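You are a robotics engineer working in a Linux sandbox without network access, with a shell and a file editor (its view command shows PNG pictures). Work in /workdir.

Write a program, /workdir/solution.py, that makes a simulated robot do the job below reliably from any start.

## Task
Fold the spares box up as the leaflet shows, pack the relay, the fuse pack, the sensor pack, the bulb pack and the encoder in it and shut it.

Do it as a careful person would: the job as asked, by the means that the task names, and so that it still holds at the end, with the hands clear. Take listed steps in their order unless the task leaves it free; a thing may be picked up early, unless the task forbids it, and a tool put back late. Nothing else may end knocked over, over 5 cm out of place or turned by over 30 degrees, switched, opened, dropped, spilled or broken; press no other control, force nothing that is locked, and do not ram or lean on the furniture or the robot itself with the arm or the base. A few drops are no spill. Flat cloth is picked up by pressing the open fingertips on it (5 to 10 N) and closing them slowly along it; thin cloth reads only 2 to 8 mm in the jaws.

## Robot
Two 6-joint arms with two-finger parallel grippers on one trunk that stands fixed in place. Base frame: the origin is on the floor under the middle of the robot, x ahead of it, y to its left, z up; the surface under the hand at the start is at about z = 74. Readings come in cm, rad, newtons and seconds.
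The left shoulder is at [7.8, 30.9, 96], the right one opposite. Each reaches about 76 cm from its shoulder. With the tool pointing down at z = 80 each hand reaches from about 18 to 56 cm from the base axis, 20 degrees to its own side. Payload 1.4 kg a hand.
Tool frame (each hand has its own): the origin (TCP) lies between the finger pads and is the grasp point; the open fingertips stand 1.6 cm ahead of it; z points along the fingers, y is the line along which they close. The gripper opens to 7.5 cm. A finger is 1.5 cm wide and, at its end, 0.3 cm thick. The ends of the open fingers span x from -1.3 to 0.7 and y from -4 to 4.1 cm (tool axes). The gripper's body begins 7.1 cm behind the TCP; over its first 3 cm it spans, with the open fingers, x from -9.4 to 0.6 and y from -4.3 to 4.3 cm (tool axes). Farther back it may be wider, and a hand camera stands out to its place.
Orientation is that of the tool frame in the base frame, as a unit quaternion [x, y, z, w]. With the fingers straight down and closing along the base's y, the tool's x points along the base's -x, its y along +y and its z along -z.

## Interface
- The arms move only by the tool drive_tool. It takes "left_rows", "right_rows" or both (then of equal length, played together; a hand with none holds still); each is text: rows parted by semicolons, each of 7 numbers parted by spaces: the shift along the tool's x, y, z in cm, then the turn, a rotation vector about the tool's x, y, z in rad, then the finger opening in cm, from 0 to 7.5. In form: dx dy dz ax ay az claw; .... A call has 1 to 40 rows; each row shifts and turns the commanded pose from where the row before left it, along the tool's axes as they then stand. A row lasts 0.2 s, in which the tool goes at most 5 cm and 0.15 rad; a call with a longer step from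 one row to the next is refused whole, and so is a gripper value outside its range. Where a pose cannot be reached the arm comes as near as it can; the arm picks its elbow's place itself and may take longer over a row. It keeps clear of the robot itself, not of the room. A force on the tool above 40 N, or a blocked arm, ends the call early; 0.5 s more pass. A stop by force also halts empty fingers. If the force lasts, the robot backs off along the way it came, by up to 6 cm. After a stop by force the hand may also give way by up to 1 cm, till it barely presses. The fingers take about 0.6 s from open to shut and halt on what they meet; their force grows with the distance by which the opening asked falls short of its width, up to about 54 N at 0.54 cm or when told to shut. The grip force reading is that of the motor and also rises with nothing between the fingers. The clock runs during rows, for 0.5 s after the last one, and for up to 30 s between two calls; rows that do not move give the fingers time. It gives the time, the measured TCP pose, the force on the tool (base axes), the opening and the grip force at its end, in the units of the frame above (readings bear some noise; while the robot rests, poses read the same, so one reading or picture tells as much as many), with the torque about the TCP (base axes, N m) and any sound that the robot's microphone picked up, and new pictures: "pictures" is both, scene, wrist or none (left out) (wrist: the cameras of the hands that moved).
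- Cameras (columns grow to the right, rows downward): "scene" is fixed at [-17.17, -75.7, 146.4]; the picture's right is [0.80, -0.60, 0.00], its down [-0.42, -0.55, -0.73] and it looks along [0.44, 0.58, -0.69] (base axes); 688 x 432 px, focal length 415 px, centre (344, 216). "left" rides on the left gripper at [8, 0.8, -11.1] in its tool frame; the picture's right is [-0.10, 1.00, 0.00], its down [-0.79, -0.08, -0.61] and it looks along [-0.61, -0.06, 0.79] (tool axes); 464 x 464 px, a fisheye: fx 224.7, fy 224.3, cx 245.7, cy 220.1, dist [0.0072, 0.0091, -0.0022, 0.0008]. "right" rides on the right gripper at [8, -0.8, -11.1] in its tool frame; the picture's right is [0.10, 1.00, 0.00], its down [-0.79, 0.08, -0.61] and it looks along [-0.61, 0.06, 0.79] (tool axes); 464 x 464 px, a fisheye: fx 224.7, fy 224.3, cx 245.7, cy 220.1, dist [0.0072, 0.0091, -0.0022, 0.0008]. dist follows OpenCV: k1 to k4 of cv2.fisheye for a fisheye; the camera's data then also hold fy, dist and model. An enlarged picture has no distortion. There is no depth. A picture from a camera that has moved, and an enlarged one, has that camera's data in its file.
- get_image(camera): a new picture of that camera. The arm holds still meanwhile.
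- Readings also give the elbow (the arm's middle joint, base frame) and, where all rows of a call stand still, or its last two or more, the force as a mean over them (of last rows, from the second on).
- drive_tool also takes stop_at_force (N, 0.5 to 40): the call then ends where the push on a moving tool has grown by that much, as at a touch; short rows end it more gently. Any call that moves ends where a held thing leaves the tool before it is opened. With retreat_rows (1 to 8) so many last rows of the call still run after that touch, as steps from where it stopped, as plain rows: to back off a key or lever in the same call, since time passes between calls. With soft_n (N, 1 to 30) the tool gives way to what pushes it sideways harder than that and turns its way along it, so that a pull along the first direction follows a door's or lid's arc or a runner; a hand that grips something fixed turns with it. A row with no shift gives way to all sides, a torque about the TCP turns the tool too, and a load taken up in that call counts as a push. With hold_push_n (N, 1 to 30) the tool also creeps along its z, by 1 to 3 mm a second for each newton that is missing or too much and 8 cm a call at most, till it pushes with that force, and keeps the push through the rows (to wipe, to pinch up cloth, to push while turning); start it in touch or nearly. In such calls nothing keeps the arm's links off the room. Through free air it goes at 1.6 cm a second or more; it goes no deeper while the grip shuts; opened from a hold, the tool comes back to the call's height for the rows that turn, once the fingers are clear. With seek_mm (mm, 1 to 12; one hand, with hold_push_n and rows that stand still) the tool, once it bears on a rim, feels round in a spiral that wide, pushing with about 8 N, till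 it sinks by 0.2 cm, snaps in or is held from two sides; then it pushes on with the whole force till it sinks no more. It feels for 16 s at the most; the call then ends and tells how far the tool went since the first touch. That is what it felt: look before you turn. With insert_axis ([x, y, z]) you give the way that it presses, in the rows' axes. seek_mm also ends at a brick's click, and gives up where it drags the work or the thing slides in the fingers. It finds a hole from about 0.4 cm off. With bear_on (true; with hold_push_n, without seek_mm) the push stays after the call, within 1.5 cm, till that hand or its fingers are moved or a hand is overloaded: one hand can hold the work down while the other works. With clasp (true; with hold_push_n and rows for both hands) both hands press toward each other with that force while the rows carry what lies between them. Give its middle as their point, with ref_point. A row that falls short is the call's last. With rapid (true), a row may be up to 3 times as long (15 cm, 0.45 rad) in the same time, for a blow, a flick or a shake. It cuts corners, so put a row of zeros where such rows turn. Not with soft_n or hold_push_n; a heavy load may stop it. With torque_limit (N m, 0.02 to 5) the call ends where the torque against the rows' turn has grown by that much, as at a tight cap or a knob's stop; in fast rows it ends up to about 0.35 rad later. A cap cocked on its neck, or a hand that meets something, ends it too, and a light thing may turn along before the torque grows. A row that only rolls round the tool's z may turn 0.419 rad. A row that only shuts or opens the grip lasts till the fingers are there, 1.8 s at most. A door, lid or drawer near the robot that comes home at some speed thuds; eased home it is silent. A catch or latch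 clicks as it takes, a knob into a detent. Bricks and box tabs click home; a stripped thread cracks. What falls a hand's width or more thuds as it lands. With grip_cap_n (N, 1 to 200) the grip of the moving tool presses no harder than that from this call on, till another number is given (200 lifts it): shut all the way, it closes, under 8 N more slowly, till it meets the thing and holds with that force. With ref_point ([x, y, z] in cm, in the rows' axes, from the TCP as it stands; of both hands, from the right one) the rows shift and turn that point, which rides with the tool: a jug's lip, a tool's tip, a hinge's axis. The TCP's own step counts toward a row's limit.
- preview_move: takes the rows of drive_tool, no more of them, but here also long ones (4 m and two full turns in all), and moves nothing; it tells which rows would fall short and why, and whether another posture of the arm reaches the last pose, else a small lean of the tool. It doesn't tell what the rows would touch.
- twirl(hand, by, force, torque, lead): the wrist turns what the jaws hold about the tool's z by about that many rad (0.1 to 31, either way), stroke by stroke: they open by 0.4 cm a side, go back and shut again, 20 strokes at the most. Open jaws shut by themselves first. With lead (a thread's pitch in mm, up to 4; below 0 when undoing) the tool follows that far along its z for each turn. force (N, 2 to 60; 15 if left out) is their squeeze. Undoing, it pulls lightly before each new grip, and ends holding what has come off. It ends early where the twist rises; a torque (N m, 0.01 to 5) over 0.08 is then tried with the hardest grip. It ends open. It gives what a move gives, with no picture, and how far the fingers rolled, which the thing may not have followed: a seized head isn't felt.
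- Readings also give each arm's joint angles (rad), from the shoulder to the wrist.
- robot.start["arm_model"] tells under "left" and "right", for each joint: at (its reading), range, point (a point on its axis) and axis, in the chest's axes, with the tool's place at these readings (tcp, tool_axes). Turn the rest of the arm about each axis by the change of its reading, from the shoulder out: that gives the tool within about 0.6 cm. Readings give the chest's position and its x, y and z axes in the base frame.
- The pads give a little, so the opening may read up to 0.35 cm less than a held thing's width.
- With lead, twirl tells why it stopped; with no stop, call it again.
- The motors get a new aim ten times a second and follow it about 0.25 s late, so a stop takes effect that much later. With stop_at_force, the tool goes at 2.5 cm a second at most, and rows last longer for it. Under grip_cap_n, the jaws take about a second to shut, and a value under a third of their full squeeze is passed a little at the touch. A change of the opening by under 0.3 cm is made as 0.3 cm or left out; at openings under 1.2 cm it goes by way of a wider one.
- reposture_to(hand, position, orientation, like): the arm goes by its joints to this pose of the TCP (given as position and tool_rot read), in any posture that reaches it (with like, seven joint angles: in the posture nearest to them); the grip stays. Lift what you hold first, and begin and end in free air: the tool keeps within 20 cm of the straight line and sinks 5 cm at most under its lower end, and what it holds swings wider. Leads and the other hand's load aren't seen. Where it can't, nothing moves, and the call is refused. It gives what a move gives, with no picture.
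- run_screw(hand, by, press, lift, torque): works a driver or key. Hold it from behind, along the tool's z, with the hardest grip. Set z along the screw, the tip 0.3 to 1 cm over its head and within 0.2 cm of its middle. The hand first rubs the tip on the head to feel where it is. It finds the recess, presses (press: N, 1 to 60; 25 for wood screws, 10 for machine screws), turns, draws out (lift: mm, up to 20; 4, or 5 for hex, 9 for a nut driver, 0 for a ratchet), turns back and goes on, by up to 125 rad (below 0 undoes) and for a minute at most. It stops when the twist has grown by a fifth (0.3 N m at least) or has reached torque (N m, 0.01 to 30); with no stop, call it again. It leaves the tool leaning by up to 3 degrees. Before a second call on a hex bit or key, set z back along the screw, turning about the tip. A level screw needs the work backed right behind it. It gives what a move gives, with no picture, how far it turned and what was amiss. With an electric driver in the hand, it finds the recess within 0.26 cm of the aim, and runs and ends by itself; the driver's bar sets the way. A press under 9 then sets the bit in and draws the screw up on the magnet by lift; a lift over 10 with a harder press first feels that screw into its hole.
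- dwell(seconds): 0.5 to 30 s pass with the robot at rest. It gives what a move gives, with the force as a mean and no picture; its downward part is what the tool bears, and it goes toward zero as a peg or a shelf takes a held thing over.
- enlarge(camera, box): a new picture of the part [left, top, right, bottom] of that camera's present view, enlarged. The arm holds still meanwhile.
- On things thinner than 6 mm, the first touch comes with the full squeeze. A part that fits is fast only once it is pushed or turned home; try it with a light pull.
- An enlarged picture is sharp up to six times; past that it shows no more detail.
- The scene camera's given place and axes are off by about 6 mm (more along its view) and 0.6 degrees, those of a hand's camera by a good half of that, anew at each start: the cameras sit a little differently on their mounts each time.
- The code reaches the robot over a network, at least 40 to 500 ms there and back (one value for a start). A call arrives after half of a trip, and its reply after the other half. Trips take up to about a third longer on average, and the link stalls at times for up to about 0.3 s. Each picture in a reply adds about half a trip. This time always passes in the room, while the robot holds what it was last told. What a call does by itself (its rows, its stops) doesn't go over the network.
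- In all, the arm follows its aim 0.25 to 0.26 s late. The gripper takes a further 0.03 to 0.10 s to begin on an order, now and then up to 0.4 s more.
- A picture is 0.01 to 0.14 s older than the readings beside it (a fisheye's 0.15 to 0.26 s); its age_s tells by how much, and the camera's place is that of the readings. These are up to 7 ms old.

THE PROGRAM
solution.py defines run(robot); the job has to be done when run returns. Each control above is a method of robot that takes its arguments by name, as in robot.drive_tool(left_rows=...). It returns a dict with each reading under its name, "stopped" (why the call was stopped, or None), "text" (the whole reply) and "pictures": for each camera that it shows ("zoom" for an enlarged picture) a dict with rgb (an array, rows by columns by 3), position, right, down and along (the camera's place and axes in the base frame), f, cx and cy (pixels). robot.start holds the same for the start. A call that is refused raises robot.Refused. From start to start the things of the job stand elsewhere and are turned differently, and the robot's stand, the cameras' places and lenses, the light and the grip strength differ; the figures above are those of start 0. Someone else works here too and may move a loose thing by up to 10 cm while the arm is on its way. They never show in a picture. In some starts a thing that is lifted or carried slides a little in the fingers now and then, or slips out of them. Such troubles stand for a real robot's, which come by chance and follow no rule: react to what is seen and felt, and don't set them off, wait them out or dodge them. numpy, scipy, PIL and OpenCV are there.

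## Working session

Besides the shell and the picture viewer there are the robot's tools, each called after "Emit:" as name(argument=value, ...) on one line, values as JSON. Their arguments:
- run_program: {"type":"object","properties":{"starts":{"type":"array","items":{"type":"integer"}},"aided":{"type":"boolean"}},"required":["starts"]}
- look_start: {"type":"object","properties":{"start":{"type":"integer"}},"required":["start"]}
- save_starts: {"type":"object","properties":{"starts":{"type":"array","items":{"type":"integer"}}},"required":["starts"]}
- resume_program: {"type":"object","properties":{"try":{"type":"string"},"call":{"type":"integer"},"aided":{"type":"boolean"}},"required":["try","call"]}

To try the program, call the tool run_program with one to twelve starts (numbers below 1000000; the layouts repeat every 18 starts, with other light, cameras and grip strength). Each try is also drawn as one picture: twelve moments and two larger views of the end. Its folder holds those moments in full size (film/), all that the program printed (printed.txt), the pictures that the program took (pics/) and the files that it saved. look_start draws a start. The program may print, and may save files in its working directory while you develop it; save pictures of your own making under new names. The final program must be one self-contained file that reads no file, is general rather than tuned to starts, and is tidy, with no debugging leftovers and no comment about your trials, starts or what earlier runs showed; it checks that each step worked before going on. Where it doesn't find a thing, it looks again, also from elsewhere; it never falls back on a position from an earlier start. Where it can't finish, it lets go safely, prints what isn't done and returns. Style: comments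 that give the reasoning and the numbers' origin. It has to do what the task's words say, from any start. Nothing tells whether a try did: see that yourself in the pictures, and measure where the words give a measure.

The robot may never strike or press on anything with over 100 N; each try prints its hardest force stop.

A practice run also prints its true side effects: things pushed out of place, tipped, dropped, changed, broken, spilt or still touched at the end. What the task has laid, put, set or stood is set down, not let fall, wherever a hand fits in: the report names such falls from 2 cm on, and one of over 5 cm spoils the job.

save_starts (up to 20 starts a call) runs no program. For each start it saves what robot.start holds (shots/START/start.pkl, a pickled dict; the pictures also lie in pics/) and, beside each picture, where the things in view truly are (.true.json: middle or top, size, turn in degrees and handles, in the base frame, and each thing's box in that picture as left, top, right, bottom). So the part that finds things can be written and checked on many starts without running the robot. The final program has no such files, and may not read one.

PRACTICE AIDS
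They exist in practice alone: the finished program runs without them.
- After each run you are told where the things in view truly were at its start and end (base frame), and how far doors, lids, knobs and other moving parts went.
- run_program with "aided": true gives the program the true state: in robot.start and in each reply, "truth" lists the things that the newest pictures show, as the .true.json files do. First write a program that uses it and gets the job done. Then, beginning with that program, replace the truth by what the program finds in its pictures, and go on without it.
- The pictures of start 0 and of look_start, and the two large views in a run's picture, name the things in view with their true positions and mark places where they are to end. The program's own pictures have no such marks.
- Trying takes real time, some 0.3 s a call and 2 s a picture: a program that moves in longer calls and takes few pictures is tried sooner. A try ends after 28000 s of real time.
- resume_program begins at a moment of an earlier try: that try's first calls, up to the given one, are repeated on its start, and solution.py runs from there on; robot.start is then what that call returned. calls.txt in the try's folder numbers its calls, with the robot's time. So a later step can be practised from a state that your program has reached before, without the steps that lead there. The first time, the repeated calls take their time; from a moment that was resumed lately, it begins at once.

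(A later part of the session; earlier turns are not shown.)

View /tmp/sheet_104.png

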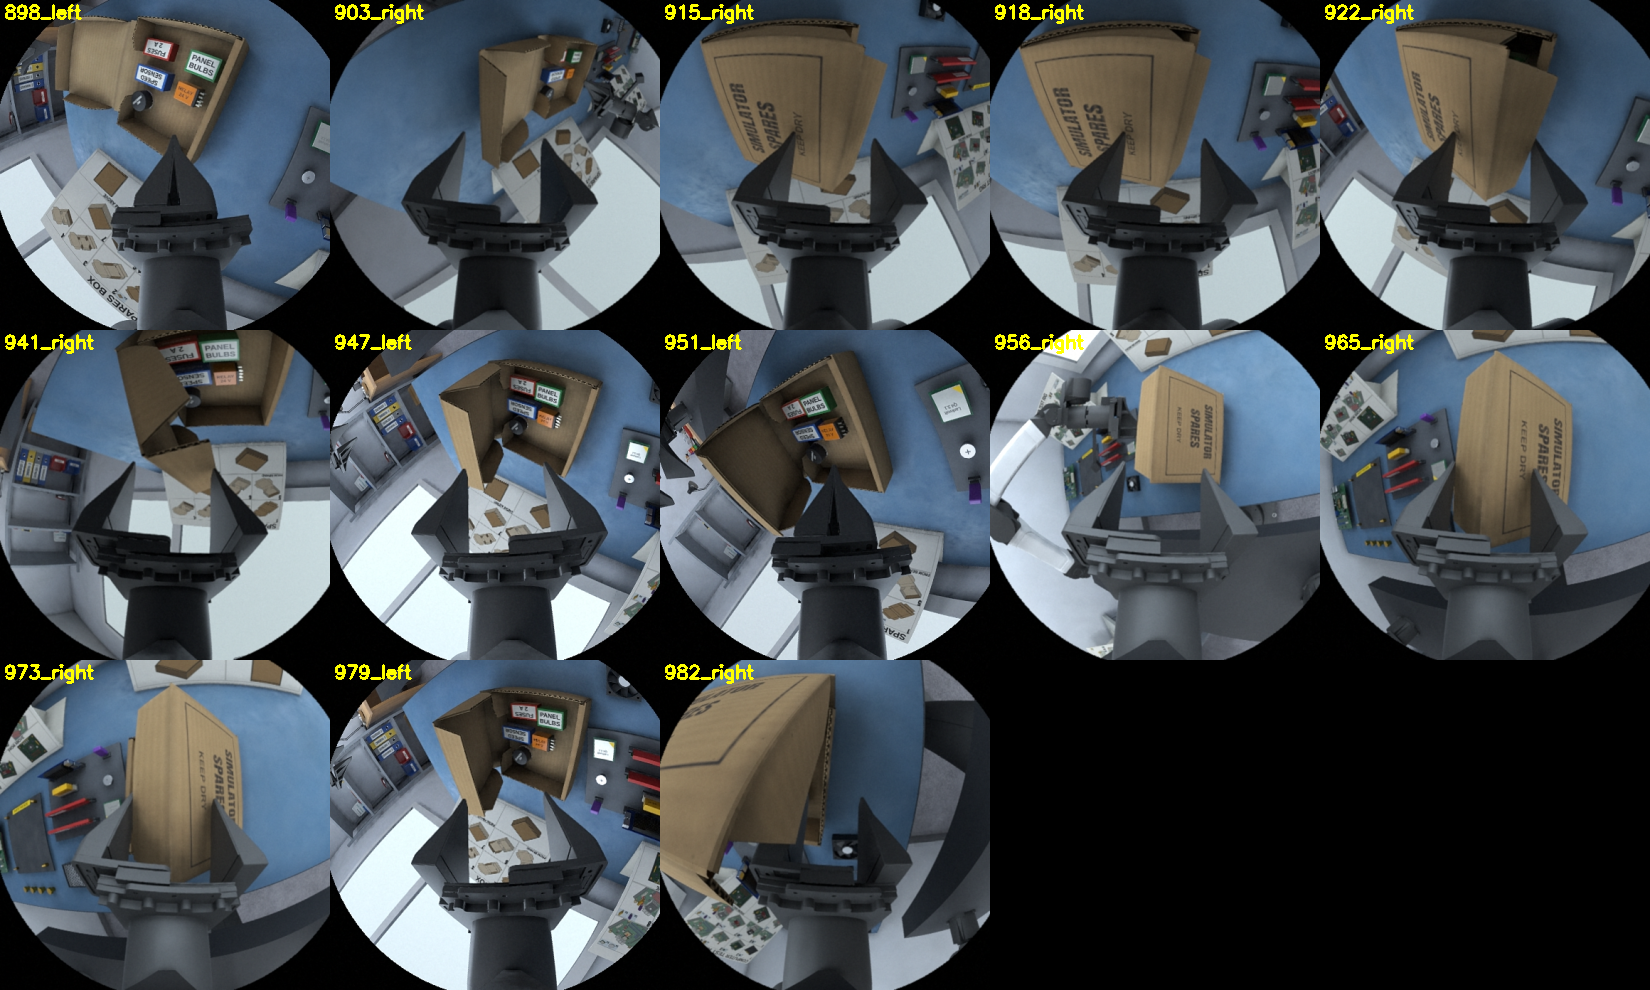

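View /tmp/sheet_105.png

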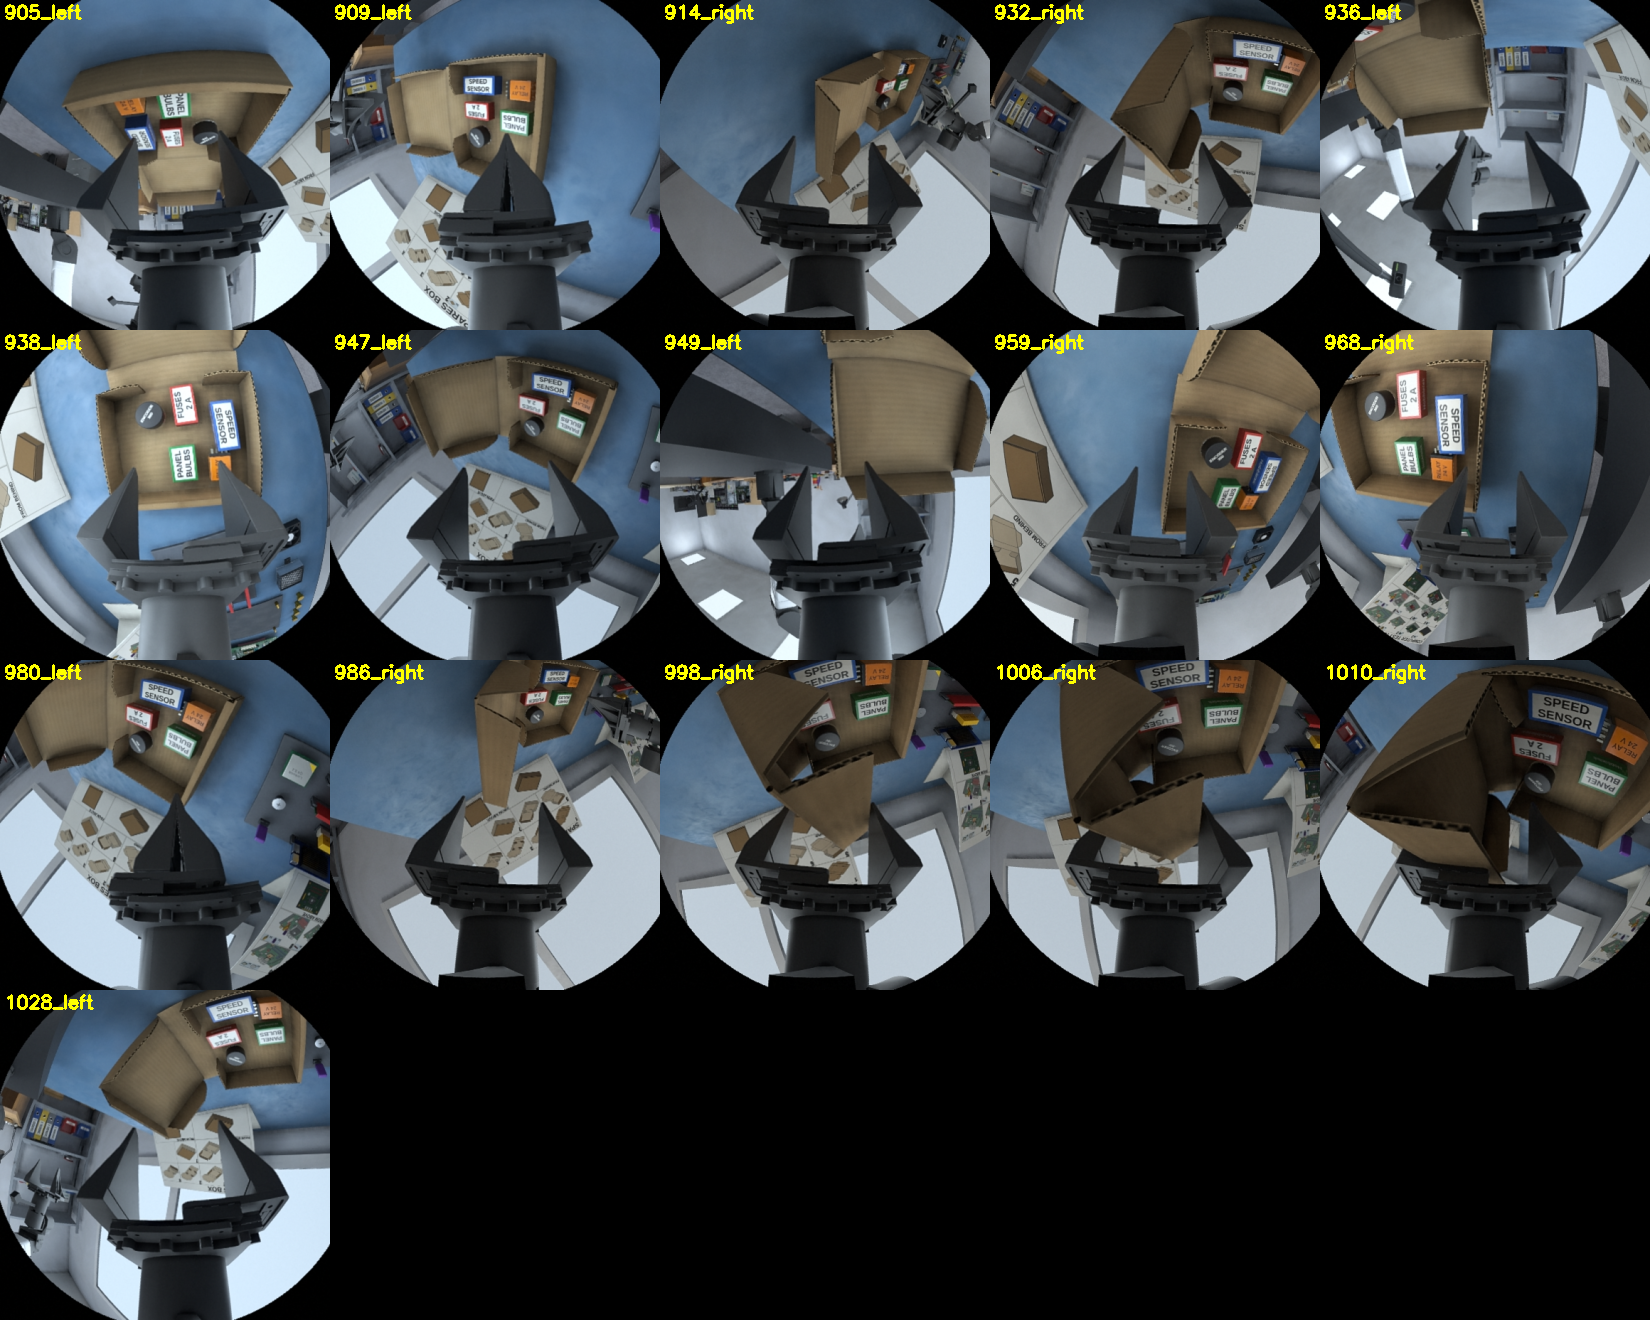

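```bash
cd /workdir; ls runs/059_start104; tail -n 12 runs/059_start104/calls.txt | cut -c1-400; cat runs/059_start104/pics/915_right.json; ls runs | tail -40; cat dev3/hooks.py | head -80; cat build.sh
```

```text
calls.txt
film
film.png
pics
printed.txt
solution.py
1103 2303.0 s drive_tool
1104 2304.1 s drive_tool
1105 2304.9 s drive_tool
1106 2305.7 s drive_tool
1107 2306.6 s drive_tool
1108 2307.5 s drive_tool
1109 2308.3 s drive_tool
1110 2309.2 s drive_tool
1111 2311.6 s drive_tool
1112 2312.8 s drive_tool
1113 2315.2 s drive_tool
1114 2319.4 s drive_tool
{"position": [29.17, -6.99, 96.57], "right": [0.1661, 0.9138, 0.3707], "down": [0.5242, -0.4002, 0.7516], "along": [0.8352, 0.0695, -0.5455], "f": 224.7, "cx": 245.7, "cy": 220.1, "fy": 224.3, "dist": [0.0072, 0.0091, -0.0022, 0.0008], "model": "fisheye", "age_s": 0.172}054_start30
054_start33
054_start34
054_start35
054_start41
054_start45
055_start24
056_start24
057_start20
057_start26
057_start29
057_start31
057_start32
057_start36
057_start40
057_start42
057_start48
057_start51
057_start59
057_start63
058_start13
058_start15
058_start24
058_start31
058_start32
058_start40
058_start48
058_start63
059_start100
059_start101
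059_start102
059_start103
059_start104
059_start105
059_start106
059_start107
059_start108
059_start109
059_start110
059_start111


# ======================================================================== development hooks
import pickle, glob, os, time, traceback, builtins
np.set_printoptions(precision=2, suppress=True, linewidth=220)
_LOG=open('log.txt','w',buffering=1)
def print(*a,**k): builtins.print(*a,**k,file=_LOG)
SHORT={'front wall':'front','wall top':'top','inner wall':'inner','back wall':'back','lid flap':'flap','left lid wing':'left wing','right lid wing':'right wing'}
ABBR=lambda n:n.replace('right ','R').replace('left ','L').replace('front ear','fe').replace('back ear','be')
class Spy:
    """counts the calls, keeps the truth"""
    def __init__(s, robot):
        s.ff=None; s._r=robot; s.start=robot.start; s.Refused=robot.Refused; s.n=0; s.truth={}; s.fresh={}; s.t=0; s.lastpic=-1; s.note(robot.start)
    def note(s, r):
        s.t=r.get('time_s',s.t)
        if r.get('pictures'): s.lastpic=s.n
        if r.get('truth'):
            s.fresh={t['name']:t for t in r['truth']}; s.truth.update(s.fresh)
        for l in r.get('text','').split('\n'):
            if l and not re.match(r'(left_|right_|(left|right) joints allow|stops so far|time_s|chest|picture|truth|stopped)',l): print('   [%d] %s'%(s.n,l[:170]))
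        if r.get('stopped'): print('   [%d] STOP %s'%(s.n,r['stopped'][:170]),s.ff,r.get('left_force'),r.get('right_force'))
        s.ff=(r.get('left_force'),r.get('right_force'))
    def __getattr__(s, k):
        f=getattr(s._r,k)
        def g(**kw):
            r=f(**kw); s.n+=1; s.note(r); return r
        return g
    def angles(s, fresh=True):
        return {SHORT.get(n[11:],n[11:]):t['now'] for n,t in (s.fresh if fresh else s.truth).items() if n.startswith('spares box ') and 'now' in t}
    def base(s):
        t=s.truth.get('spares box'); return t and (*t['centre'],t['yaw'],t['tilt'])
    def item(s, item):
        t=s.truth.get(item.name)
        return 'at %s %.0f true %s'%(item.T[:2,3].round(1),heading(item.T),t and (*t['centre'],t['yaw'],t.get('tilt'),'' if item.name in s.fresh else 'old'))
    def say(s, tag=''):
        print('  T[%d %.0fs] %s'%(s.n,s.t,tag), s.base(), ' '.join('%s=%.0f'%(ABBR(n),a) for n,a in s.angles().items() if abs(a)>.7))
def plain(o):
    if isinstance(o,(Hands,Arm,Room,Box,Job,Item,Planner)): return ('#obj',type(o).__name__,plain({k:v for k,v in o.__dict__.items() if not(k=='robot' or k=='hands' and isinstance(o,Planner))}))
    if isinstance(o,View): return None
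    if isinstance(o,Counter): return o
    if isinstance(o,dict): return {k:plain(v) for k,v in o.items() if k not in('pictures','truth')}
    if isinstance(o,list): return [plain(v) for v in o]
    return o
def save(job, tag):
    H=job.hands;spy=H.robot
    pickle.dump((spy.n,spy.t,tag,H.now['left_joint angles'],H.now['right_joint angles'],spy.truth,plain(job)),open('ck_%d_%s.pkl'%(spy.n,tag),'wb'))
    print('CK',spy.n,tag,'%.0fs'%spy.t)
def build(o):
    if isinstance(o,tuple) and len(o)==3 and isinstance(o[0],str) and o[0]=='#obj':
        x=object.__new__(globals()[o[1]]); x.__dict__.update(build(o[2])); return x
    if isinstance(o,Counter): return o
    if isinstance(o,dict): return {k:build(v) for k,v in o.items()}
    if isinstance(o,list): return [build(v) for v in o]
    return o
def revive(c,spy):
    job=build(c[6]);job.hands.robot=spy;job.planner.hands=job.hands;job.tried=(None,)
    return job
def restore(spy):
    st=spy.start; best=None
    for f in sorted(glob.glob('/workdir/runs/*/ck_*_s[0-9].pkl'),reverse=True)[:900]:
        c=pickle.load(open(f,'rb'))
        d=abs(c[1]-st['time_s'])*.01+norm(np.array(c[3])-st['left_joint angles'])+norm(np.array(c[4])-st['right_joint angles'])
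        if best is None or d<best[0]: best=(d,f,c)
    d,f,c=best; print('restored',f,'%.3f'%d)
    job=revive(c,spy);job.hands.now.update(st); spy.n=c[0]; spy.truth={**c[5],**spy.truth}
    return job,int(c[2][1:])
def room_picture(H,name):
    r=H.room;im=np.zeros(GRID.shape,np.uint8);im[r.inland>0]=(160,90,60);im[r.things]=(0,200,0);im[r.to_tall==0]=(255,255,255)
    for P,col in ((H.box.cloud(),(0,200,255)),(H.litter(),(0,0,255))):
        c=np.clip(np.round((P[:,:2]-CORNER)/CELL).astype(int),0,[219,319]);im[c[:,0],c[:,1]]=col
    if name: cv2.imwrite(name,im[::-1,::-1])
    return im[::-1,::-1]
def _tell(s,way,tag):
    H=s.hands;h=way.hand;spy=H.robot;op=H.opening(h)
    M=inv(s.box.base@way.frame)@H.pose(h)
    print('     %s: in'%tag,apply(M,way.finger(op,-1)),'out',apply(M,way.finger(op,1)),'tilt %.1f op %.2f g%.0f'%(atan(M[0,2],-M[2,2]),op,H.now[h+'_gripper_force']),'F',np.round(H.now[h+'_force']).astype(int))
    if way.name=='back' and spy.start.get('truth'):
        H.call('get_image',camera='scene');spy.say()
Job.tell=_tell
_look=Job.look
#!/bin/bash
cd /workdir; cat src/*.py "$@" > solution.py; python3 -c "import ast;ast.parse(open('solution.py').read())"
```

```bash
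cd /workdir; cat src/i_plan.py; cat src/b_arm.py; sed -n 250,260p src/j_job.py
```

```text
# ---------------------------------------------------------------------------------------------------- planning
Plan = namedtuple("Plan", "way holder place cost")


class Planner:
    """Chooses among the ways to do a step, and among the places that the box or an item could be taken to."""
    FOOTING = 4.5                      # a step may shift the box by some cm, so its weight keeps this far from the table's edge

    def __init__(self, hands):
        self.hands, self.spurned = hands, []             # the keys of the ways that have failed

    def blame(self, way):
        """What a way pays for failures: 2 for each of its own, and less for those of ways that differ in some choices."""
        return sum(2 * np.prod([1 if a == b else .2 if isinstance(a, str) else .6 for a, b in zip(key, way.key)])
                   for key in self.spurned if key[0] == way.key[0])

    def costs(self, ways, bases, margin=5):
        """[way, place]: low for a plain way with stiff postures, far from the joints' stops and near where the arm is;
        infinite if it comes within `margin` degrees of a stop, meets the room, can't push hard enough or would bear on air."""
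        table, chunk = np.full((len(ways), len(bases)), np.inf), 1 + 20000 // max(len(bases), 1)
        for h, arm in self.hands.arm.items():
            own = [k for k, way in enumerate(ways) if way.hand == h]
            for some in (np.array(own[k:k + chunk]) for k in range(0, len(own), chunk)):
                poses, stands, force, least = (np.array([getattr(ways[k], name) for k in some]) for name in ("poses", "stands", "force", "least"))
                cost = np.array([ways[k].cost + self.blame(ways[k]) for k in some])
                w, b = np.nonzero((lookup(self.hands.room.inland, apply(bases[:, None], stands[:, None])) > 1).all(-1))
                for key in (1, -2):                      # two key poses rule out most pairs
                    fits = arm.room(arm.solve(bases[b] @ poses[w, key])) > margin
                    w, b = w[fits], b[fits]
                    fits = (self.hands.room.gap(apply((bases[b] @ poses[w, key])[:, None], PALM[:, :3])) > PALM[:, 3]).all(1)
                    w, b = w[fits], b[fits]
                q = arm.solve(bases[b, None] @ poses[w])
                room, soft = arm.room(q).min(1), arm.softness(q[:, 1:]).max(1)
                total = cost[w] + 10 / np.maximum(room, 4) + (soft * force[w] / 10) ** 2 + .2 * norm(q[:, 0] - self.hands.joints(h))
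                table[some[w], b] = np.where((room > margin) & (soft * least[w] < arm.LEAD), total, np.inf)
        return table

    def ranked(self, ways, base, margin=5):
        """The ways that are possible at this place, cheapest first."""
        costs = self.costs(ways, base[None], margin)[:, 0]
        return [ways[k] for k in np.argsort(costs) if costs[k] < np.inf]

    def postures(self, way, base):
        """The way's postures and openings, and its aims too: the robot keeps those off itself, and a push puts them
        some cm aside."""
        arm = self.hands.arm[way.hand]
        q = arm.solve(base @ way.poses)
        return np.vstack([q, q + arm.give(q, -way.force * Z, TIP)]), np.tile(way.openings, 2)

    def gap(self, way, base, litter=NOTHING, box=None):
        """The least room that a way leaves to the room, the litter, the box (at `base` unless given) and the joints' stops."""
        arm, (q, openings) = self.hands.arm[way.hand], self.postures(way, base)
        cloud = np.vstack([(box or Box(base, self.hands.box.angles)).cloud(way.ignores), litter])
        centres, radii = arm.balls(q, openings)
        return min((to_platform(centres) - radii).min() - 1, (np.minimum(q - arm.low, arm.high - q).min() - .02) * 20,
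                   self.hands.clearance(way.hand, q[:len(q) // 2], way.openings, cloud[cloud[:, 2] > TABLE + .6], tips=False).min())

    def mate(self, way, holders, costs, base, litter, spare):
        """The number of the cheapest holder that keeps 1.5 cm from the working arm, and off the panels that it moves.
        Holders that don't fit at this place at all get an infinite cost."""
        arm, fit = self.hands.arm[OTHER[way.hand]], [k for k in np.argsort(costs) if costs[k] < np.inf and holders[k].hand != way.hand]
        centres, radii = self.hands.arm[way.hand].balls(*(part[:way.shared] for part in self.postures(way, base)))
        centres, radii = centres.reshape(-1, 3), np.tile(radii + 1.2 + spare, len(centres))
        gap = lambda c, r, centres, radii: (cdist(c.reshape(-1, 3), centres) - radii).min(1).reshape(c.shape[:-1]) - r
        still = list(itertools.compress(NAMES, ~CARRIES[NAMES.index(way.name)]))
        swept = np.vstack([Box(base, self.hands.box.angles).bent(angles).cloud(still) for angles in way.sweeps] + [np.zeros(3)])
        for first in range(0, min(len(fit), 600), 100):
            some = np.array(fit[first:first + 100])
            c, r = arm.balls(arm.solve(base @ np.array([holders[k].poses[-1] for k in some])), 0)
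            free = gap(c, r, centres, radii).min(1) > 0
            for k in some[free][gap(c[free], r, swept, 0).min(1, initial=np.inf) > 0][:12]:
                if self.gap(holders[k], base, litter) < spare:
                    costs[k] = np.inf
                    continue
                balls = arm.balls(*self.postures(holders[k], base))
                if gap(*balls, centres, radii).min() > 0 and (not way.shared or gap(*balls, swept, 0).min() > 0):
                    return k
        return None

    def choose(self, ways, holders, bases, effort=0, litter=NOTHING, allowed=lambda place: True, spare=.3):
        """The best way and place that leave `spare` cm of room, with a way for the other hand to hold the box if
        `holders` are given."""
        margin = 3 + 7 * spare             # near the end of the reach, a cm moves a joint by some 7 degrees
        own, second = self.costs(ways, bases, margin) + effort, {}
        rank = own.copy()
        if holders:                        # a sample of the holders tells roughly how well each place can be held
            some = holders[::1 + len(holders) * len(bases) // 200000]
            rough = self.costs(some, bases, margin)
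            for h in HANDS:
                rank[[w.hand == h for w in ways]] += rough[[w.hand != h for w in some]].min(0, initial=np.inf)
        budget = 2500
        while budget > 0 and np.isfinite(rank.min(initial=np.inf)):
            w, b = np.unravel_index(rank.argmin(), rank.shape)
            rank[w, b], budget = np.inf, budget - 1
            rank[w] += .05                 # so that one hopeless way, or place, doesn't use up all the tries
            rank[:, b] += .02
            if self.gap(ways[w], bases[b], litter) < spare:
                continue
            if not allowed(b):
                rank[:, b] = np.inf
                continue
            if not holders:
                return Plan(ways[w], None, b, own[w, b])
            if b not in second:
                second[b] = self.costs(holders, bases[b:b + 1], margin)[:, 0]
            k = self.mate(ways[w], holders, second[b], bases[b], litter, spare)
            if k is not None:
                return Plan(ways[w], holders[k], b, own[w, b] + second[b][k])
            budget -= 20
            rank[w] += .15
        return None

    def grips(self, walls=SIDES, force=0.0, height=2.2, stations=(-3, 0, 3), sway=0):
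        # The locked front leaves a side 3 degrees of play, and one that is left leaning in would catch the lid's wing.
        box = self.hands.box
        return combinations(Hold, name=[n for n in walls if box[n] > 50], hand=HANDS, station=stations, sign=[1, -1],
                            lean=range(-36, 37, 12), force=[force], height=[height], slant=[4 * (box["front"] >= 80)], sway=[sway])

    def sweep(self, goal):
        """The ground that the box covers on its way to `goal`."""
        box = self.hands.box
        cloud = np.vstack([Box(base, box.angles).cloud() for base in blend(box.base, goal, np.linspace(0, 1, 7))])
        return cloud[cloud[:, 2] < TABLE + 5.5] * [1, 1, 0] + TABLE * Z

    def footing(self, bases):
        """How far the box's base and its centre of weight are from the table's edge, were it at these places."""
        box = self.hands.box
        return np.min([lookup(self.hands.room.inland, apply(bases, p)) for p in (np.zeros(3), apply(inv(box.base), box.cloud().mean(0)))], 0)

    def places(self, litter):
        """Where the box can be drawn to by a standing wall, beginning with where it is: the places, the effort for
        each, and a function that gives the grip for one of them."""
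        room, box = self.hands.room, self.hands.box
        grips = [way for way in self.ranked(self.grips(), box.base) if self.gap(way, box.base, litter) > .3][:60]
        # Only while the box lies about crosswise before the robot can the hands get at all of its parts.
        steps = np.array(list(itertools.product(np.arange(26, 51, 1.5), np.arange(-27.5, 11, 2.5), range(-35, 36, 7))))
        steps -= [*box.base[:2, 3], wrapped(2 * heading(box.base)) / 2]
        moved = lambda d: pose(turn(Z, heading(box.base) + d[:, 2]), box.base[:3, 3] + d * [1, 1, 0])
        rim, cloud = (apply(inv(box.base), p) for p in (apply(box.panels()[RIM_PANEL[::3]], RIM[::3]), box.cloud()))
        # The box's weight stays well on the table, and on its way it keeps 1.5 cm from all that has to stay.
        steps = steps[self.footing(moved(steps)) > 6]
        least = min(1.5, room.gap(apply(box.base, rim)).min())
        for part in (1, .75, .5, .25):
            steps = steps[room.gap(apply(moved(part * steps)[:, None], rim)).min(1) >= least - (part < 1) * .5]
        cost = np.maximum(self.costs(grips, moved(steps)), self.costs(grips, moved(steps / 2))) + self.costs(grips, box.base[None])
        effort = norm(steps * [1, 1, .3]) / 12 + .2 * cost.min(0, initial=np.inf) + .4 * np.maximum(9 - self.footing(moved(steps)), 0)
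        low, way = cKDTree(cloud[cloud[:, 2] < 5.5] * [1, 1, 0]), inv(np.array([moved(part * steps) for part in np.linspace(1, .2, 5)]))
        for item in self.hands.loose:
            met = low.query(apply(way, item.T[:3, 3]) * [1, 1, 0], distance_upper_bound=9)[0].min(0) < item.size[0] / 2 + 2
            effort[met] += 20 if item.stuck else 1.2
        keep = np.isfinite(effort)
        bases, cost = np.concatenate([box.base[None], moved(steps[keep])]), cost[:, keep]

        def grip(place):
            ends = blend(box.base, bases[place], [.5, 1])
            return next((grips[k] for k in np.argsort(cost[:, place - 1])[:8]
                         if cost[k, place - 1] < np.inf and min(self.gap(grips[k], base, litter) for base in ends) > .5), None)

        return bases, np.r_[0 if self.footing(box.base) > self.FOOTING else np.inf, effort[keep]], grip

    def spots(self, item, zone=NOTHING):
        """Poses on the table at which an item lies clear of everything, and a cost for each: it is better off far from
        the box and the `zone`, with 1.5 cm more room than it needs, and where several pictures have shown bare table."""
        room, p = self.hands.room, GRID[::4, ::4].reshape(-1, 3)
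        p = p[np.min([norm((p - arm.foot)[:, :2]) for arm in self.hands.arm.values()], 0) < 68]
        apart = lambda cloud: cdist(p[:, :2], cloud[:, :2]).min(1, initial=np.inf) - item.size[0] / 2
        free = apart(np.vstack([self.hands.box.cloud(), zone]))
        spare = np.min([lookup(room.inland, p) - 2.5, lookup(room.to_things, p) - 4, lookup(room.to_tall, p) - 5.5,
                        free - 1.8, apart(self.hands.litter(item)) - 2], 0)
        effort = np.maximum(15 - free, 0) / 4 + 2 * (lookup(room.to_doubt, p) < 4) + 3 * np.maximum(1.5 - spare, 0)
        return pose(turn(Z, np.arange(0, 360, 45.0)[:, None]), p[spare > 0]).reshape(-1, 4, 4), np.tile(effort[spare > 0], 8)

    def carries(self, item):
        return combinations(Carry, item, hand=HANDS, lengthwise=[0, 1] if item.size[1] < item.size[0] < 6 else [0],
                            lean=[-47, -40, -30, -15, 0, 15, 30, 40, 47], spare=[3, 1.6])

    def landing(self, item, way, goals, costs, boxed):
        """The number of the cheapest goal at which this grip can set the item down. In the box the fingers need room
        only to let go; on the table, to take the item again."""
        parting, litter = Carry(item, *way.key[1:-1], spare=1 if boxed else 3), self.hands.litter(item)
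        return next((k for k in np.argsort(costs)[:120]
                     if costs[k] < np.inf and self.gap(parting, goals[k], litter, self.hands.box) > (-.1 if boxed else 1)), None)

    def transfer(self, item, goals, effort=0, boxed=False):
        """The best grip that can take the item up and set it down at one of the goals: the way, its turn against the
        item, and the goal. A pack that is gripped up to 18 degrees askew turns square as the fingers close."""
        box, litter, grips = self.hands.box, self.hands.litter(item), self.carries(item)
        yaws = np.arange(0, 360, 15.0) if item.name == "encoder" else np.array([0, 180, 18, -18, 162, 198.0])
        turns = pose(turn(Z, yaws))
        up = self.costs(grips, item.T @ turns, 3) + (item.name != "encoder") * (yaws % 180 > 0)
        grips, up = list(itertools.compress(grips, np.isfinite(up).any(1))), up[np.isfinite(up).any(1)]
        down = self.costs(grips, goals, 5 if boxed else 10) + effort
        for g in np.argsort(up.min(1, initial=np.inf) + down.min(1, initial=np.inf)):
            s = next((k for k in np.argsort(up[g]) if up[g, k] < np.inf and self.gap(grips[g], item.T @ turns[k], litter, box) > .1), None)
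            t = None if s is None else self.landing(item, grips[g], goals, down[g], boxed)
            if t is not None:
                return grips[g], turns[s], goals[t]
        return None

    def by_way(self, item, slots):
        """A transfer to a spot on the table from which another grip can take the item on to one of the slots."""
        grips, (goals, effort) = self.carries(item), self.spots(item)
        grips = [way for way, costs in zip(grips, self.costs(grips, slots, 8)) if self.landing(item, way, slots, costs, True) is not None]
        costs = self.costs(grips, goals, 10) + effort / 3
        best = costs.min(0, initial=np.inf)
        good = [k for k in np.argsort(best)[:600]
                if grips and self.landing(item, grips[costs[:, k].argmin()], goals[[k]], best[[k]], False) == 0]
        return self.transfer(item, goals[good], best[good])

# ---------------------------------------------------------------------------------------------------- the arms
TIP = np.array([0.0, 0.0, 1.6])        # middle of the fingertips' ends, in the tool frame
OPEN = 7.5
# Balls (x, y, z, radius; tool frame) that wrap a finger, with y counted from its pad, and the rest of the hand.
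FINGER = np.array([[-.3, .15, .9, .6], [-.7, .5, -.9, 1.1], [-.7, 1, -3.4, 1.3], [-3.2, 1, -3.6, 1.3],
                   [-.8, 1.2, -6, 1.5], [-4.2, 1.2, -5.8, 1.5], [-8, 1.2, -5.6, 1.5]])
PALM = np.array([[-2, 2, -8.6, 2.7], [-2, -2, -8.6, 2.7], [-6.8, 2, -8.6, 2.7], [-6.8, -2, -8.6, 2.7],
                 [-4.4, 0, -13, 3.2], [-4.4, 0, -17, 3.4], [8.3, 1.2, -11.4, 1.9], [8.3, -1.2, -11.4, 1.9], [3.5, 0, -12.3, 1]])
TIPS = 4                               # the first four balls are the fingers' ends, which are meant to touch things


class Arm:
    """Kinematics of one arm, both as its motors read and, after calibration, as it truly stands."""
    # Upper arm, forearm, wrist link, shoulder offset, the forearm's built-in bend and the TCP as seen from the
    # wrist's cross: all as they follow from the joint axes in robot.start["arm_model"].
    UPPER, FORE, LINK, OFFSET, BEND = 26.4, 25.22, 7.4, 2.0, 0.2403
    TCP = np.array([4.4, 0.0, 16.63])
    # N m per rad of each joint's servo: a push F needs the aim to lie J'F / stiffness beyond the contact.
    STIFFNESS = np.array([80.0, 80, 80, 10, 10, 10])
    LEAD = 12.5                        # the robot takes an arm that stays some 15 cm from its aim for blocked
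    # Calibration: joint offsets, sag per cm of the hand's lever, shift and turn of the arm's foot and of the camera.
    # The spreads are what the robot's description allows (2 to 6 degrees at the hand, 3 mm at the camera).
    SPREAD = np.array([.04] * 6 + [0, 3e-4, 3e-4, 1.5e-3, 1e-3, 0] + [.3, .3, .5] + [.005] * 3 + [.35] * 3 + [.007] * 3) + 1e-9

    def __init__(self, start, hand):
        model = start["arm_model"][hand]
        s = -1.0 if hand == "left" else 1.0
        self.sign, self.zero = np.array([s, 1, 1, 1, -s, s]), np.array([0, 0, 0, 0, np.pi / 2, 0])
        self.foot = np.array([*model["point"][0][:2], model["point"][1][2] + start["chest position"][2]])
        ends = np.array([self.joints(np.array(model["range"])[:, i]) for i in (0, 1)])
        self.low, self.high = ends.min(0), ends.max(0)
        self.mount = inv(self.read_pose(self.joints(start[hand + "_joint angles"]))) @ camera_pose(start["pictures"][hand])
        self.cal = np.zeros(24)

    def joints(self, reading):
        """The six real joints of a reading, whose third entry is always 0."""
        return (np.delete(np.asarray(reading, float), 2) - self.zero) * self.sign

    def chain(self, q):
        """The tool's pose, and a point and the axis of each joint."""
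        q = np.moveaxis(np.asarray(q, float), -1, 0)[..., None]
        out, side = np.cos(q[0]) * X + np.sin(q[0]) * Y, np.cos(q[0]) * Y - np.sin(q[0]) * X
        way = lambda a: np.sin(a) * out + np.cos(a) * Z
        shoulder = self.foot + self.OFFSET * out
        elbow = shoulder + self.UPPER * way(q[1])
        wrist = elbow + self.FORE * way(q[1] + q[2] - self.BEND)
        d, e = way(q[1] + q[2] + q[3]), way(q[1] + q[2] + q[3] + np.pi / 2)
        cross = wrist + self.LINK * d
        z, y = np.cos(q[4]) * d + np.sin(q[4]) * side, np.cos(q[4]) * side - np.sin(q[4]) * d
        R = np.stack([np.cos(q[5]) * e + np.sin(q[5]) * y, np.cos(q[5]) * y - np.sin(q[5]) * e, z], -1)
        return (pose(R, cross + R @ self.TCP), np.stack([self.foot + 0 * z, shoulder, elbow, wrist, cross, cross], -2),
                np.stack([Z + 0 * z, side, side, side, -e, z], -2))

    def read_pose(self, q):
        return self.chain(q)[0]

    def levers(self, q, point):
        """How far a point of the tool moves per rad of each joint."""
        T, points, axes = self.chain(q)
        return np.cross(axes, apply(T, point)[..., None, :] - points)

    def error(self, q):
        return self.cal[:6] + self.cal[6:12] * self.levers(q, PALM[4, :3])[..., 2]

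    def shift(self):
        return placed(spin(self.cal[15:18]), self.foot + self.cal[12:15], self.foot)

    def true_pose(self, q):
        return self.shift() @ self.read_pose(q + self.error(q))

    def camera(self, q):
        return self.true_pose(q) @ self.mount @ pose(spin(self.cal[21:]), self.cal[18:21])

    def solve(self, T):
        """The readings at which the tool truly stands at T (elbow up); out of reach, the elbow bends backward."""
        T = inv(self.shift()) @ T
        x, z = T[..., :3, 0], T[..., :3, 2]
        w = apply(T, -self.TCP) - self.foot
        yaw = np.arctan2(w[..., 1:2], w[..., :1])
        out, side = np.cos(yaw) * X + np.sin(yaw) * Y, np.cos(yaw) * Y - np.sin(yaw) * X
        dot = lambda a, b: (a * b).sum(-1, keepdims=True)
        swing, pitch = np.arcsin(np.clip(dot(z, side), -1, 1)), np.arctan2(dot(z, out), z[..., 2:]) % (2 * np.pi)
        d, e = np.sin(pitch) * out + np.cos(pitch) * Z, np.cos(pitch) * out - np.sin(pitch) * Z
        roll = np.arctan2(dot(x, np.cos(swing) * side - np.sin(swing) * d), dot(x, e))
        k = w - self.LINK * d - self.OFFSET * out
        c = (dot(k, k) - self.UPPER ** 2 - self.FORE ** 2) / (2 * self.UPPER * self.FORE)
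        bend = np.where(c < 1, np.arccos(np.clip(c, -1, 1)), 1 - c)
        lift = np.arctan2(dot(k, out), k[..., 2:]) - np.arctan2(self.FORE * np.sin(bend), self.UPPER + self.FORE * np.cos(bend))
        q = np.concatenate([yaw, lift, bend + self.BEND, pitch - lift - bend - self.BEND, swing, roll], -1)
        return q - self.error(q)

    def room(self, q):
        """Degrees left to the nearest joint stop; an elbow within 15 degrees of straight counts as at its stop."""
        return np.degrees(np.minimum(np.minimum(q - self.low, self.high - q).min(-1), q[..., 2] - self.BEND - .26))

    def give(self, q, force, point):
        """What to add to the aim so that this point of the tool pushes with this force, or as hard as LEAD allows."""
        levers = self.levers(q, point)
        lead = (levers * np.asarray(force)[..., None, :]).sum(-1) / 100 / self.STIFFNESS
        return lead / np.maximum(norm((levers * lead[..., None]).sum(-2)) / self.LEAD, 1)[..., None]

    def softness(self, q):
        """How far the aim lies from the fingertips for each newton that they push down with."""
        levers = self.levers(q, TIP)
        return norm((levers * levers[..., 2:] / 100 / self.STIFFNESS[:, None]).sum(-2))

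    def balls(self, q, opening):
        """Centres and radii of balls that wrap the hand and the arm."""
        T, p, axes = self.chain(q + self.error(q))
        hand = np.vstack([np.stack([FINGER, FINGER * [1, -1, 1, 1]], 1).reshape(-1, 4), PALM])
        apart = np.r_[np.tile([.5, -.5], len(FINGER)), np.zeros(len(PALM))][:, None] * Y
        local = hand[:, :3] + np.asarray(opening, float)[..., None, None] * apart
        shoulder, elbow, wrist, cross = (p[..., i, :] for i in range(1, 5))
        # The motor of the fifth joint stands out 6 cm along that joint's axis.
        arm = [cross + 6.3 * axes[..., 4, :], .4 * cross + .6 * wrist + 3.5 * axes[..., 4, :]]
        arm += [wrist + t * (elbow - wrist) for t in (0, .25, .5, .75, 1)] + [elbow + t * (shoulder - elbow) for t in (.3, .6)]
        centres = np.concatenate([apply(T[..., None, :, :], local), np.stack(arm, -2)], -2)
        return apply(self.shift(), centres), np.r_[hand[:, 3], 3.7, 3.2, 4, 4, 4, 4, 5, 4, 4]

        tips = apply(base @ way.path, way.points)
        goal, reached, forward, aside = first, first, 0.0, np.zeros(3)
        for _ in range(3 * (last - first) // stride + tries):
            part = np.r_[goal + 3:min(reached + stride, last):3, max(goal, min(reached + stride, last))]
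            goal, ahead = part[-1], rotate(base, way.ahead[part])
            push = rotate(base, way.pushes[part]) + forward * ahead + aside
            if hands.follow(h, base @ way.path[part], way.claws[part], (push, way.points[part]), step=1.5):
                raise Failed("the %s hand was stopped at the %s" % (h, way.name))
            tip = apply(hands.pose(h), way.points[goal])
            reached = max(reached, norm(tips[:goal + 1] - tip).argmin())
            lag, off = (tips[goal] - tip) @ ahead[-1], tips[reached] - tip
```

```bash
cd /workdir; for r in runs/058_* runs/055_* runs/056_*; do echo == $r; ls $r | tr '\n' ' '; echo; head -n 3 $r/log.txt; tail -n 1 $r/calls.txt; done; ls -d runs/05[0-7]_* | tr '\n' ' '; sed -n 80,200p dev3/hooks.py; ls dev3
```

```text
== runs/058_start13
calls.txt ck_132_s2.pkl ck_265_s3.pkl ck_40_s1.pkl film film.png log.txt look_043.pkl look_053.pkl look_063.pkl look_073.pkl look_075.pkl look_084.pkl look_086.pkl look_094.pkl look_096.pkl look_106.pkl look_118.pkl look_128.pkl look_130.pkl look_132.pkl look_137.pkl look_141.pkl look_155.pkl look_176.pkl look_186.pkl look_191.pkl look_195.pkl look_210.pkl look_212.pkl look_221.pkl look_225.pkl look_229.pkl look_242.pkl look_247.pkl look_252.pkl look_265.pkl look_267.pkl look_276.pkl look_278.pkl look_290.pkl look_293.pkl look_303.pkl look_307.pkl look_312.pkl look_327.pkl look_329.pkl look_338.pkl look_344.pkl look_376.pkl look_378.pkl look_381.pkl look_387.pkl look_425.pkl look_427.pkl look_430.pkl look_440.pkl look_445.pkl look_475.pkl look_477.pkl look_487.pkl look_495.pkl look_500.pkl look_523.pkl look_526.pkl look_530.pkl look_560.pkl look_563.pkl look_567.pkl look_610.pkl look_615.pkl look_617.pkl look_628.pkl look_631.pkl look_635.pkl look_668.pkl look_673.pkl look_676.pkl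 look_682.pkl look_719.pkl pics printed.txt room.png solution.py 
===== finding the blank and the items
   [1] taken
   [40] taken
720 1790.9 s drive_tool
== runs/058_start15
calls.txt ck_167_s2.pkl ck_394_s3.pkl ck_39_s1.pkl film film.png log.txt look_044.pkl look_054.pkl look_067.pkl look_076.pkl look_079.pkl look_088.pkl look_118.pkl look_127.pkl look_129.pkl look_141.pkl look_153.pkl look_163.pkl look_165.pkl look_167.pkl look_173.pkl look_177.pkl look_192.pkl look_228.pkl look_237.pkl look_241.pkl look_246.pkl look_261.pkl look_265.pkl look_269.pkl look_282.pkl look_311.pkl look_322.pkl look_327.pkl look_330.pkl look_345.pkl look_347.pkl look_351.pkl look_354.pkl look_370.pkl look_372.pkl look_376.pkl look_379.pkl look_394.pkl look_397.pkl look_408.pkl look_420.pkl look_422.pkl look_433.pkl look_438.pkl look_443.pkl look_448.pkl look_453.pkl look_458.pkl look_463.pkl look_468.pkl pics printed.txt room.png solution.py 
===== finding the blank and the items
   [1] taken
   [38] left hand out of reach, approached as far as the arm can: row 7 (row 7: the arm would meet the robot's body; short by 0.5 cm and 0.017 rad)
472 1218.2 s drive_tool
== runs/058_start24
calls.txt ck_142_s2.pkl ck_246_s3.pkl ck_373_s4.pkl ck_40_s1.pkl film film.png log.txt look_043.pkl look_054.pkl look_065.pkl look_074.pkl look_083.pkl look_085.pkl look_092.pkl look_094.pkl look_104.pkl look_106.pkl look_117.pkl look_128.pkl look_138.pkl look_140.pkl look_142.pkl look_148.pkl look_152.pkl look_167.pkl look_171.pkl look_175.pkl look_189.pkl look_191.pkl look_201.pkl look_205.pkl look_209.pkl look_222.pkl look_227.pkl look_230.pkl look_246.pkl look_269.pkl look_278.pkl look_281.pkl look_291.pkl look_305.pkl look_308.pkl look_319.pkl look_324.pkl look_358.pkl look_360.pkl look_362.pkl look_373.pkl pics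 printed.txt room.png solution.py 
===== finding the blank and the items
   [1] taken
   [40] taken
377 973.8 s drive_tool
== runs/058_start31
calls.txt ck_129_s2.pkl ck_262_s3.pkl ck_40_s1.pkl film film.png log.txt look_043.pkl look_054.pkl look_064.pkl look_072.pkl look_080.pkl look_082.pkl look_091.pkl look_093.pkl look_103.pkl look_105.pkl look_116.pkl look_125.pkl look_127.pkl look_129.pkl look_134.pkl look_138.pkl look_151.pkl look_171.pkl look_180.pkl look_185.pkl look_190.pkl look_203.pkl look_205.pkl look_215.pkl look_219.pkl look_223.pkl look_238.pkl look_243.pkl look_247.pkl look_262.pkl look_264.pkl look_273.pkl look_275.pkl look_285.pkl look_297.pkl look_299.pkl look_308.pkl look_311.pkl look_317.pkl look_332.pkl look_334.pkl look_344.pkl look_352.pkl look_361.pkl look_369.pkl look_373.pkl look_412.pkl look_415.pkl look_418.pkl look_428.pkl look_432.pkl look_462.pkl look_464.pkl look_472.pkl look_476.pkl look_511.pkl look_514.pkl look_519.pkl look_553.pkl look_555.pkl look_564.pkl look_573.pkl look_579.pkl look_613.pkl look_615.pkl look_630.pkl look_633.pkl look_638.pkl look_673.pkl look_676.pkl look_685.pkl look_696.pkl look_700.pkl look_724.pkl look_726.pkl look_736.pkl look_738.pkl look_749.pkl look_754.pkl pics printed.txt room.png solution.py 
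===== finding the blank and the items
   [1] taken
   [40] taken
784 1610.3 s drive_tool
== runs/058_start32
calls.txt ck_150_s2.pkl ck_373_s3.pkl ck_44_s1.pkl ck_522_s4.pkl film film.png log.txt look_047.pkl look_057.pkl look_069.pkl look_078.pkl look_080.pkl look_088.pkl look_090.pkl look_099.pkl look_101.pkl look_116.pkl look_129.pkl look_138.pkl look_146.pkl look_148.pkl look_150.pkl look_152.pkl look_162.pkl look_169.pkl look_173.pkl look_187.pkl look_222.pkl look_232.pkl look_237.pkl look_241.pkl look_256.pkl look_261.pkl look_264.pkl look_278.pkl look_342.pkl look_350.pkl look_355.pkl look_358.pkl look_373.pkl look_375.pkl look_386.pkl look_388.pkl look_398.pkl look_400.pkl look_410.pkl look_415.pkl look_461.pkl look_464.pkl look_473.pkl look_477.pkl look_509.pkl look_511.pkl look_522.pkl pics printed.txt room.png solution.py 
===== finding the blank and the items
   [1] taken
   [32] left hand out of reach, approached as far as the arm can: row 20 (row 20: the arm would meet the robot's body; short by 0.5 cm and 0.017 rad)
523 1195.4 s drive_tool
== runs/058_start40
calls.txt ck_154_s2.pkl ck_349_s3.pkl ck_40_s1.pkl ck_593_s4.pkl film film.png log.txt look_043.pkl look_053.pkl look_065.pkl look_076.pkl look_084.pkl look_093.pkl look_095.pkl look_104.pkl look_106.pkl look_115.pkl look_117.pkl look_127.pkl look_140.pkl look_150.pkl look_152.pkl look_154.pkl look_160.pkl look_164.pkl look_179.pkl look_206.pkl look_215.pkl look_220.pkl look_224.pkl look_239.pkl look_254.pkl look_265.pkl look_270.pkl look_274.pkl look_288.pkl look_317.pkl look_327.pkl look_331.pkl look_335.pkl look_349.pkl look_352.pkl look_364.pkl look_379.pkl look_390.pkl look_400.pkl look_406.pkl look_410.pkl look_429.pkl look_432.pkl look_436.pkl look_454.pkl look_458.pkl look_464.pkl look_480.pkl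 look_482.pkl look_492.pkl look_500.pkl look_508.pkl look_514.pkl look_550.pkl look_555.pkl look_557.pkl look_560.pkl look_566.pkl look_593.pkl pics printed.txt room.png solution.py 
===== finding the blank and the items
   [1] taken
   [40] taken
597 1353.5 s drive_tool
== runs/058_start48
calls.txt ck_130_s2.pkl ck_242_s3.pkl ck_379_s4.pkl ck_40_s1.pkl film film.png log.txt look_043.pkl look_054.pkl look_065.pkl look_075.pkl look_077.pkl look_085.pkl look_087.pkl look_097.pkl look_099.pkl look_109.pkl look_117.pkl look_119.pkl look_126.pkl look_128.pkl look_130.pkl look_135.pkl look_139.pkl look_154.pkl look_156.pkl look_166.pkl look_170.pkl look_174.pkl look_188.pkl look_190.pkl look_199.pkl look_203.pkl look_207.pkl look_220.pkl look_225.pkl look_228.pkl look_242.pkl look_245.pkl look_255.pkl look_257.pkl look_268.pkl look_278.pkl look_282.pkl look_286.pkl look_302.pkl look_304.pkl look_314.pkl look_316.pkl look_325.pkl look_329.pkl look_365.pkl look_367.pkl look_379.pkl pics printed.txt room.png solution.py 
===== finding the blank and the items
   [1] taken
   [40] taken
383 876.7 s drive_tool
== runs/058_start63
calls.txt ck_137_s2.pkl ck_250_s3.pkl ck_354_s4.pkl ck_40_s1.pkl film film.png log.txt look_043.pkl look_054.pkl look_066.pkl look_076.pkl look_086.pkl look_098.pkl look_100.pkl look_111.pkl look_122.pkl look_124.pkl look_133.pkl look_135.pkl look_137.pkl look_143.pkl look_146.pkl look_160.pkl look_164.pkl look_167.pkl look_181.pkl look_183.pkl look_193.pkl look_198.pkl look_202.pkl look_216.pkl look_218.pkl look_227.pkl look_231.pkl look_235.pkl look_250.pkl look_252.pkl look_260.pkl look_263.pkl look_274.pkl look_285.pkl look_288.pkl look_299.pkl look_305.pkl look_340.pkl look_342.pkl look_354.pkl pics printed.txt room.png solution.py 
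===== finding the blank and the items
   [1] taken
   [40] taken
358 887.1 s drive_tool
== runs/055_start24
calls.txt film film.png log.txt look_280.pkl look_290.pkl look_292.pkl look_303.pkl look_340.pkl look_349.pkl look_359.pkl look_363.pkl look_380.pkl look_382.pkl look_384.pkl look_386.pkl look_388.pkl look_390.pkl look_392.pkl pics printed.txt solution.py 
restored /workdir/runs/054_start24/ck_277_s3.pkl 0.000
===== raising the front wall and locking it over the ears
  plan: here None there 3.8 ('Fold', 'top', 0, 49, 'right', 1, -15)
393 1207.1 s drive_tool
== runs/056_start24
calls.txt ck_433_s4.pkl film film.png log.txt look_280.pkl look_291.pkl look_293.pkl look_305.pkl look_308.pkl look_319.pkl look_324.pkl look_326.pkl look_337.pkl look_357.pkl look_367.pkl look_377.pkl look_381.pkl look_420.pkl look_433.pkl pics printed.txt solution.py 
restored /workdir/runs/054_start24/ck_277_s3.pkl 0.000
===== raising the front wall and locking it over the ears
  plan: here None there 3.8 ('Fold', 'top', 0, 49, 'right', 1, -15)
437 1120.8 s drive_tool
runs/050_start1 runs/050_start11 runs/050_start12 runs/050_start13 runs/050_start14 runs/050_start15 runs/050_start16 runs/050_start17 runs/050_start23 runs/050_start27 runs/050_start3 runs/050_start6 runs/051_start13 runs/052_start13 runs/053_start0 runs/053_start10 runs/053_start11 runs/053_start13 runs/053_start14 runs/053_start15 runs/053_start2 runs/053_start23 runs/053_start4 runs/053_start7 runs/053_start8 runs/053_start9 runs/054_start19 runs/054_start21 runs/054_start22 runs/054_start24 runs/054_start25 runs/054_start28 runs/054_start30 runs/054_start33 runs/054_start34 runs/054_start35 runs/054_start41 runs/054_start45 runs/055_start24 runs/056_start24 runs/057_start20 runs/057_start26 runs/057_start29 runs/057_start31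 runs/057_start32 runs/057_start36 runs/057_start40 runs/057_start42 runs/057_start48 runs/057_start51 runs/057_start59 runs/057_start63 _look=Job.look
def look(s,h,ranges={},slack=1.5,rival=None,sure=True):
    before=s.box;spy=s.hands.robot;t0=time.process_time()
    ok=_look(s,h,ranges,slack,rival,sure);H=s.hands;b=s.box;t=spy.angles(False)
    pickle.dump(dict(pic=dict(H.now['pictures'][h]),T=H.arm[h].camera(H.joints(h)),base=before.base,angles=before.angles,ranges=ranges,slack=slack,rival=rival,truth=t,fresh=spy.angles(),tbase=spy.base(),after=(b.base,b.angles),
        balls=[H.arm[k].balls(H.joints(k),H.opening(k)) for k in HANDS],h=h),open('look_%03d.pkl'%spy.n,'wb'))
    D=inv(before.base)@b.base
    print('  look[%d %.0fs]'%(spy.n,spy.t),h[0],'ok' if ok else 'BAD','d',D[:3,3],'%.1f'%heading(D),'at',b.base[:2,3].round(1),'%.0f'%heading(b.base),'true',spy.base(),' '.join('%s=%.0f/%s'%(ABBR(n),b[n],'%.0f'%t[n]+('' if n in spy.angles() else '?') if n in t else '?') for n in NAMES if abs(b[n])>1 or abs(t.get(n,0))>1),'cpu%.1f'%(time.process_time()-t0))
    return ok
Job.look=look
def begin(robot):
    spy=Spy(robot)
    if robot.start['time_s']>0: return restore(spy)
    return Job(spy),0
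def proceed(job,first,last=99):
    for k,(name,step) in list(enumerate(job.steps()))[first:last]:
        print('=====',name);t0=time.process_time()
        step()
        if k==0:
            room_picture(job.hands,'room.png')
            for i in job.hands.loose: print('  ',i.name,job.hands.robot.item(i))
        save(job,'s%d'%(k+1));print('   cpu %.0f'%(time.process_time()-t0))
Item.stuck=False
LAST=99
def run(robot):
    job,k=begin(robot)
    try:
        proceed(job,k,LAST);print('ALL DONE');builtins.print('ALL DONE',job.hands.clicks)
    except Exception as e: print(traceback.format_exc()[-1500:]);builtins.print('FAILED',repr(e))
    try: job.hands.retire()
    except Exception as e: print(traceback.format_exc()[-1500:])
    print('END %.0fs'%job.hands.robot.t)
force.py
hooks.py
hooks4.py
x1.py
```

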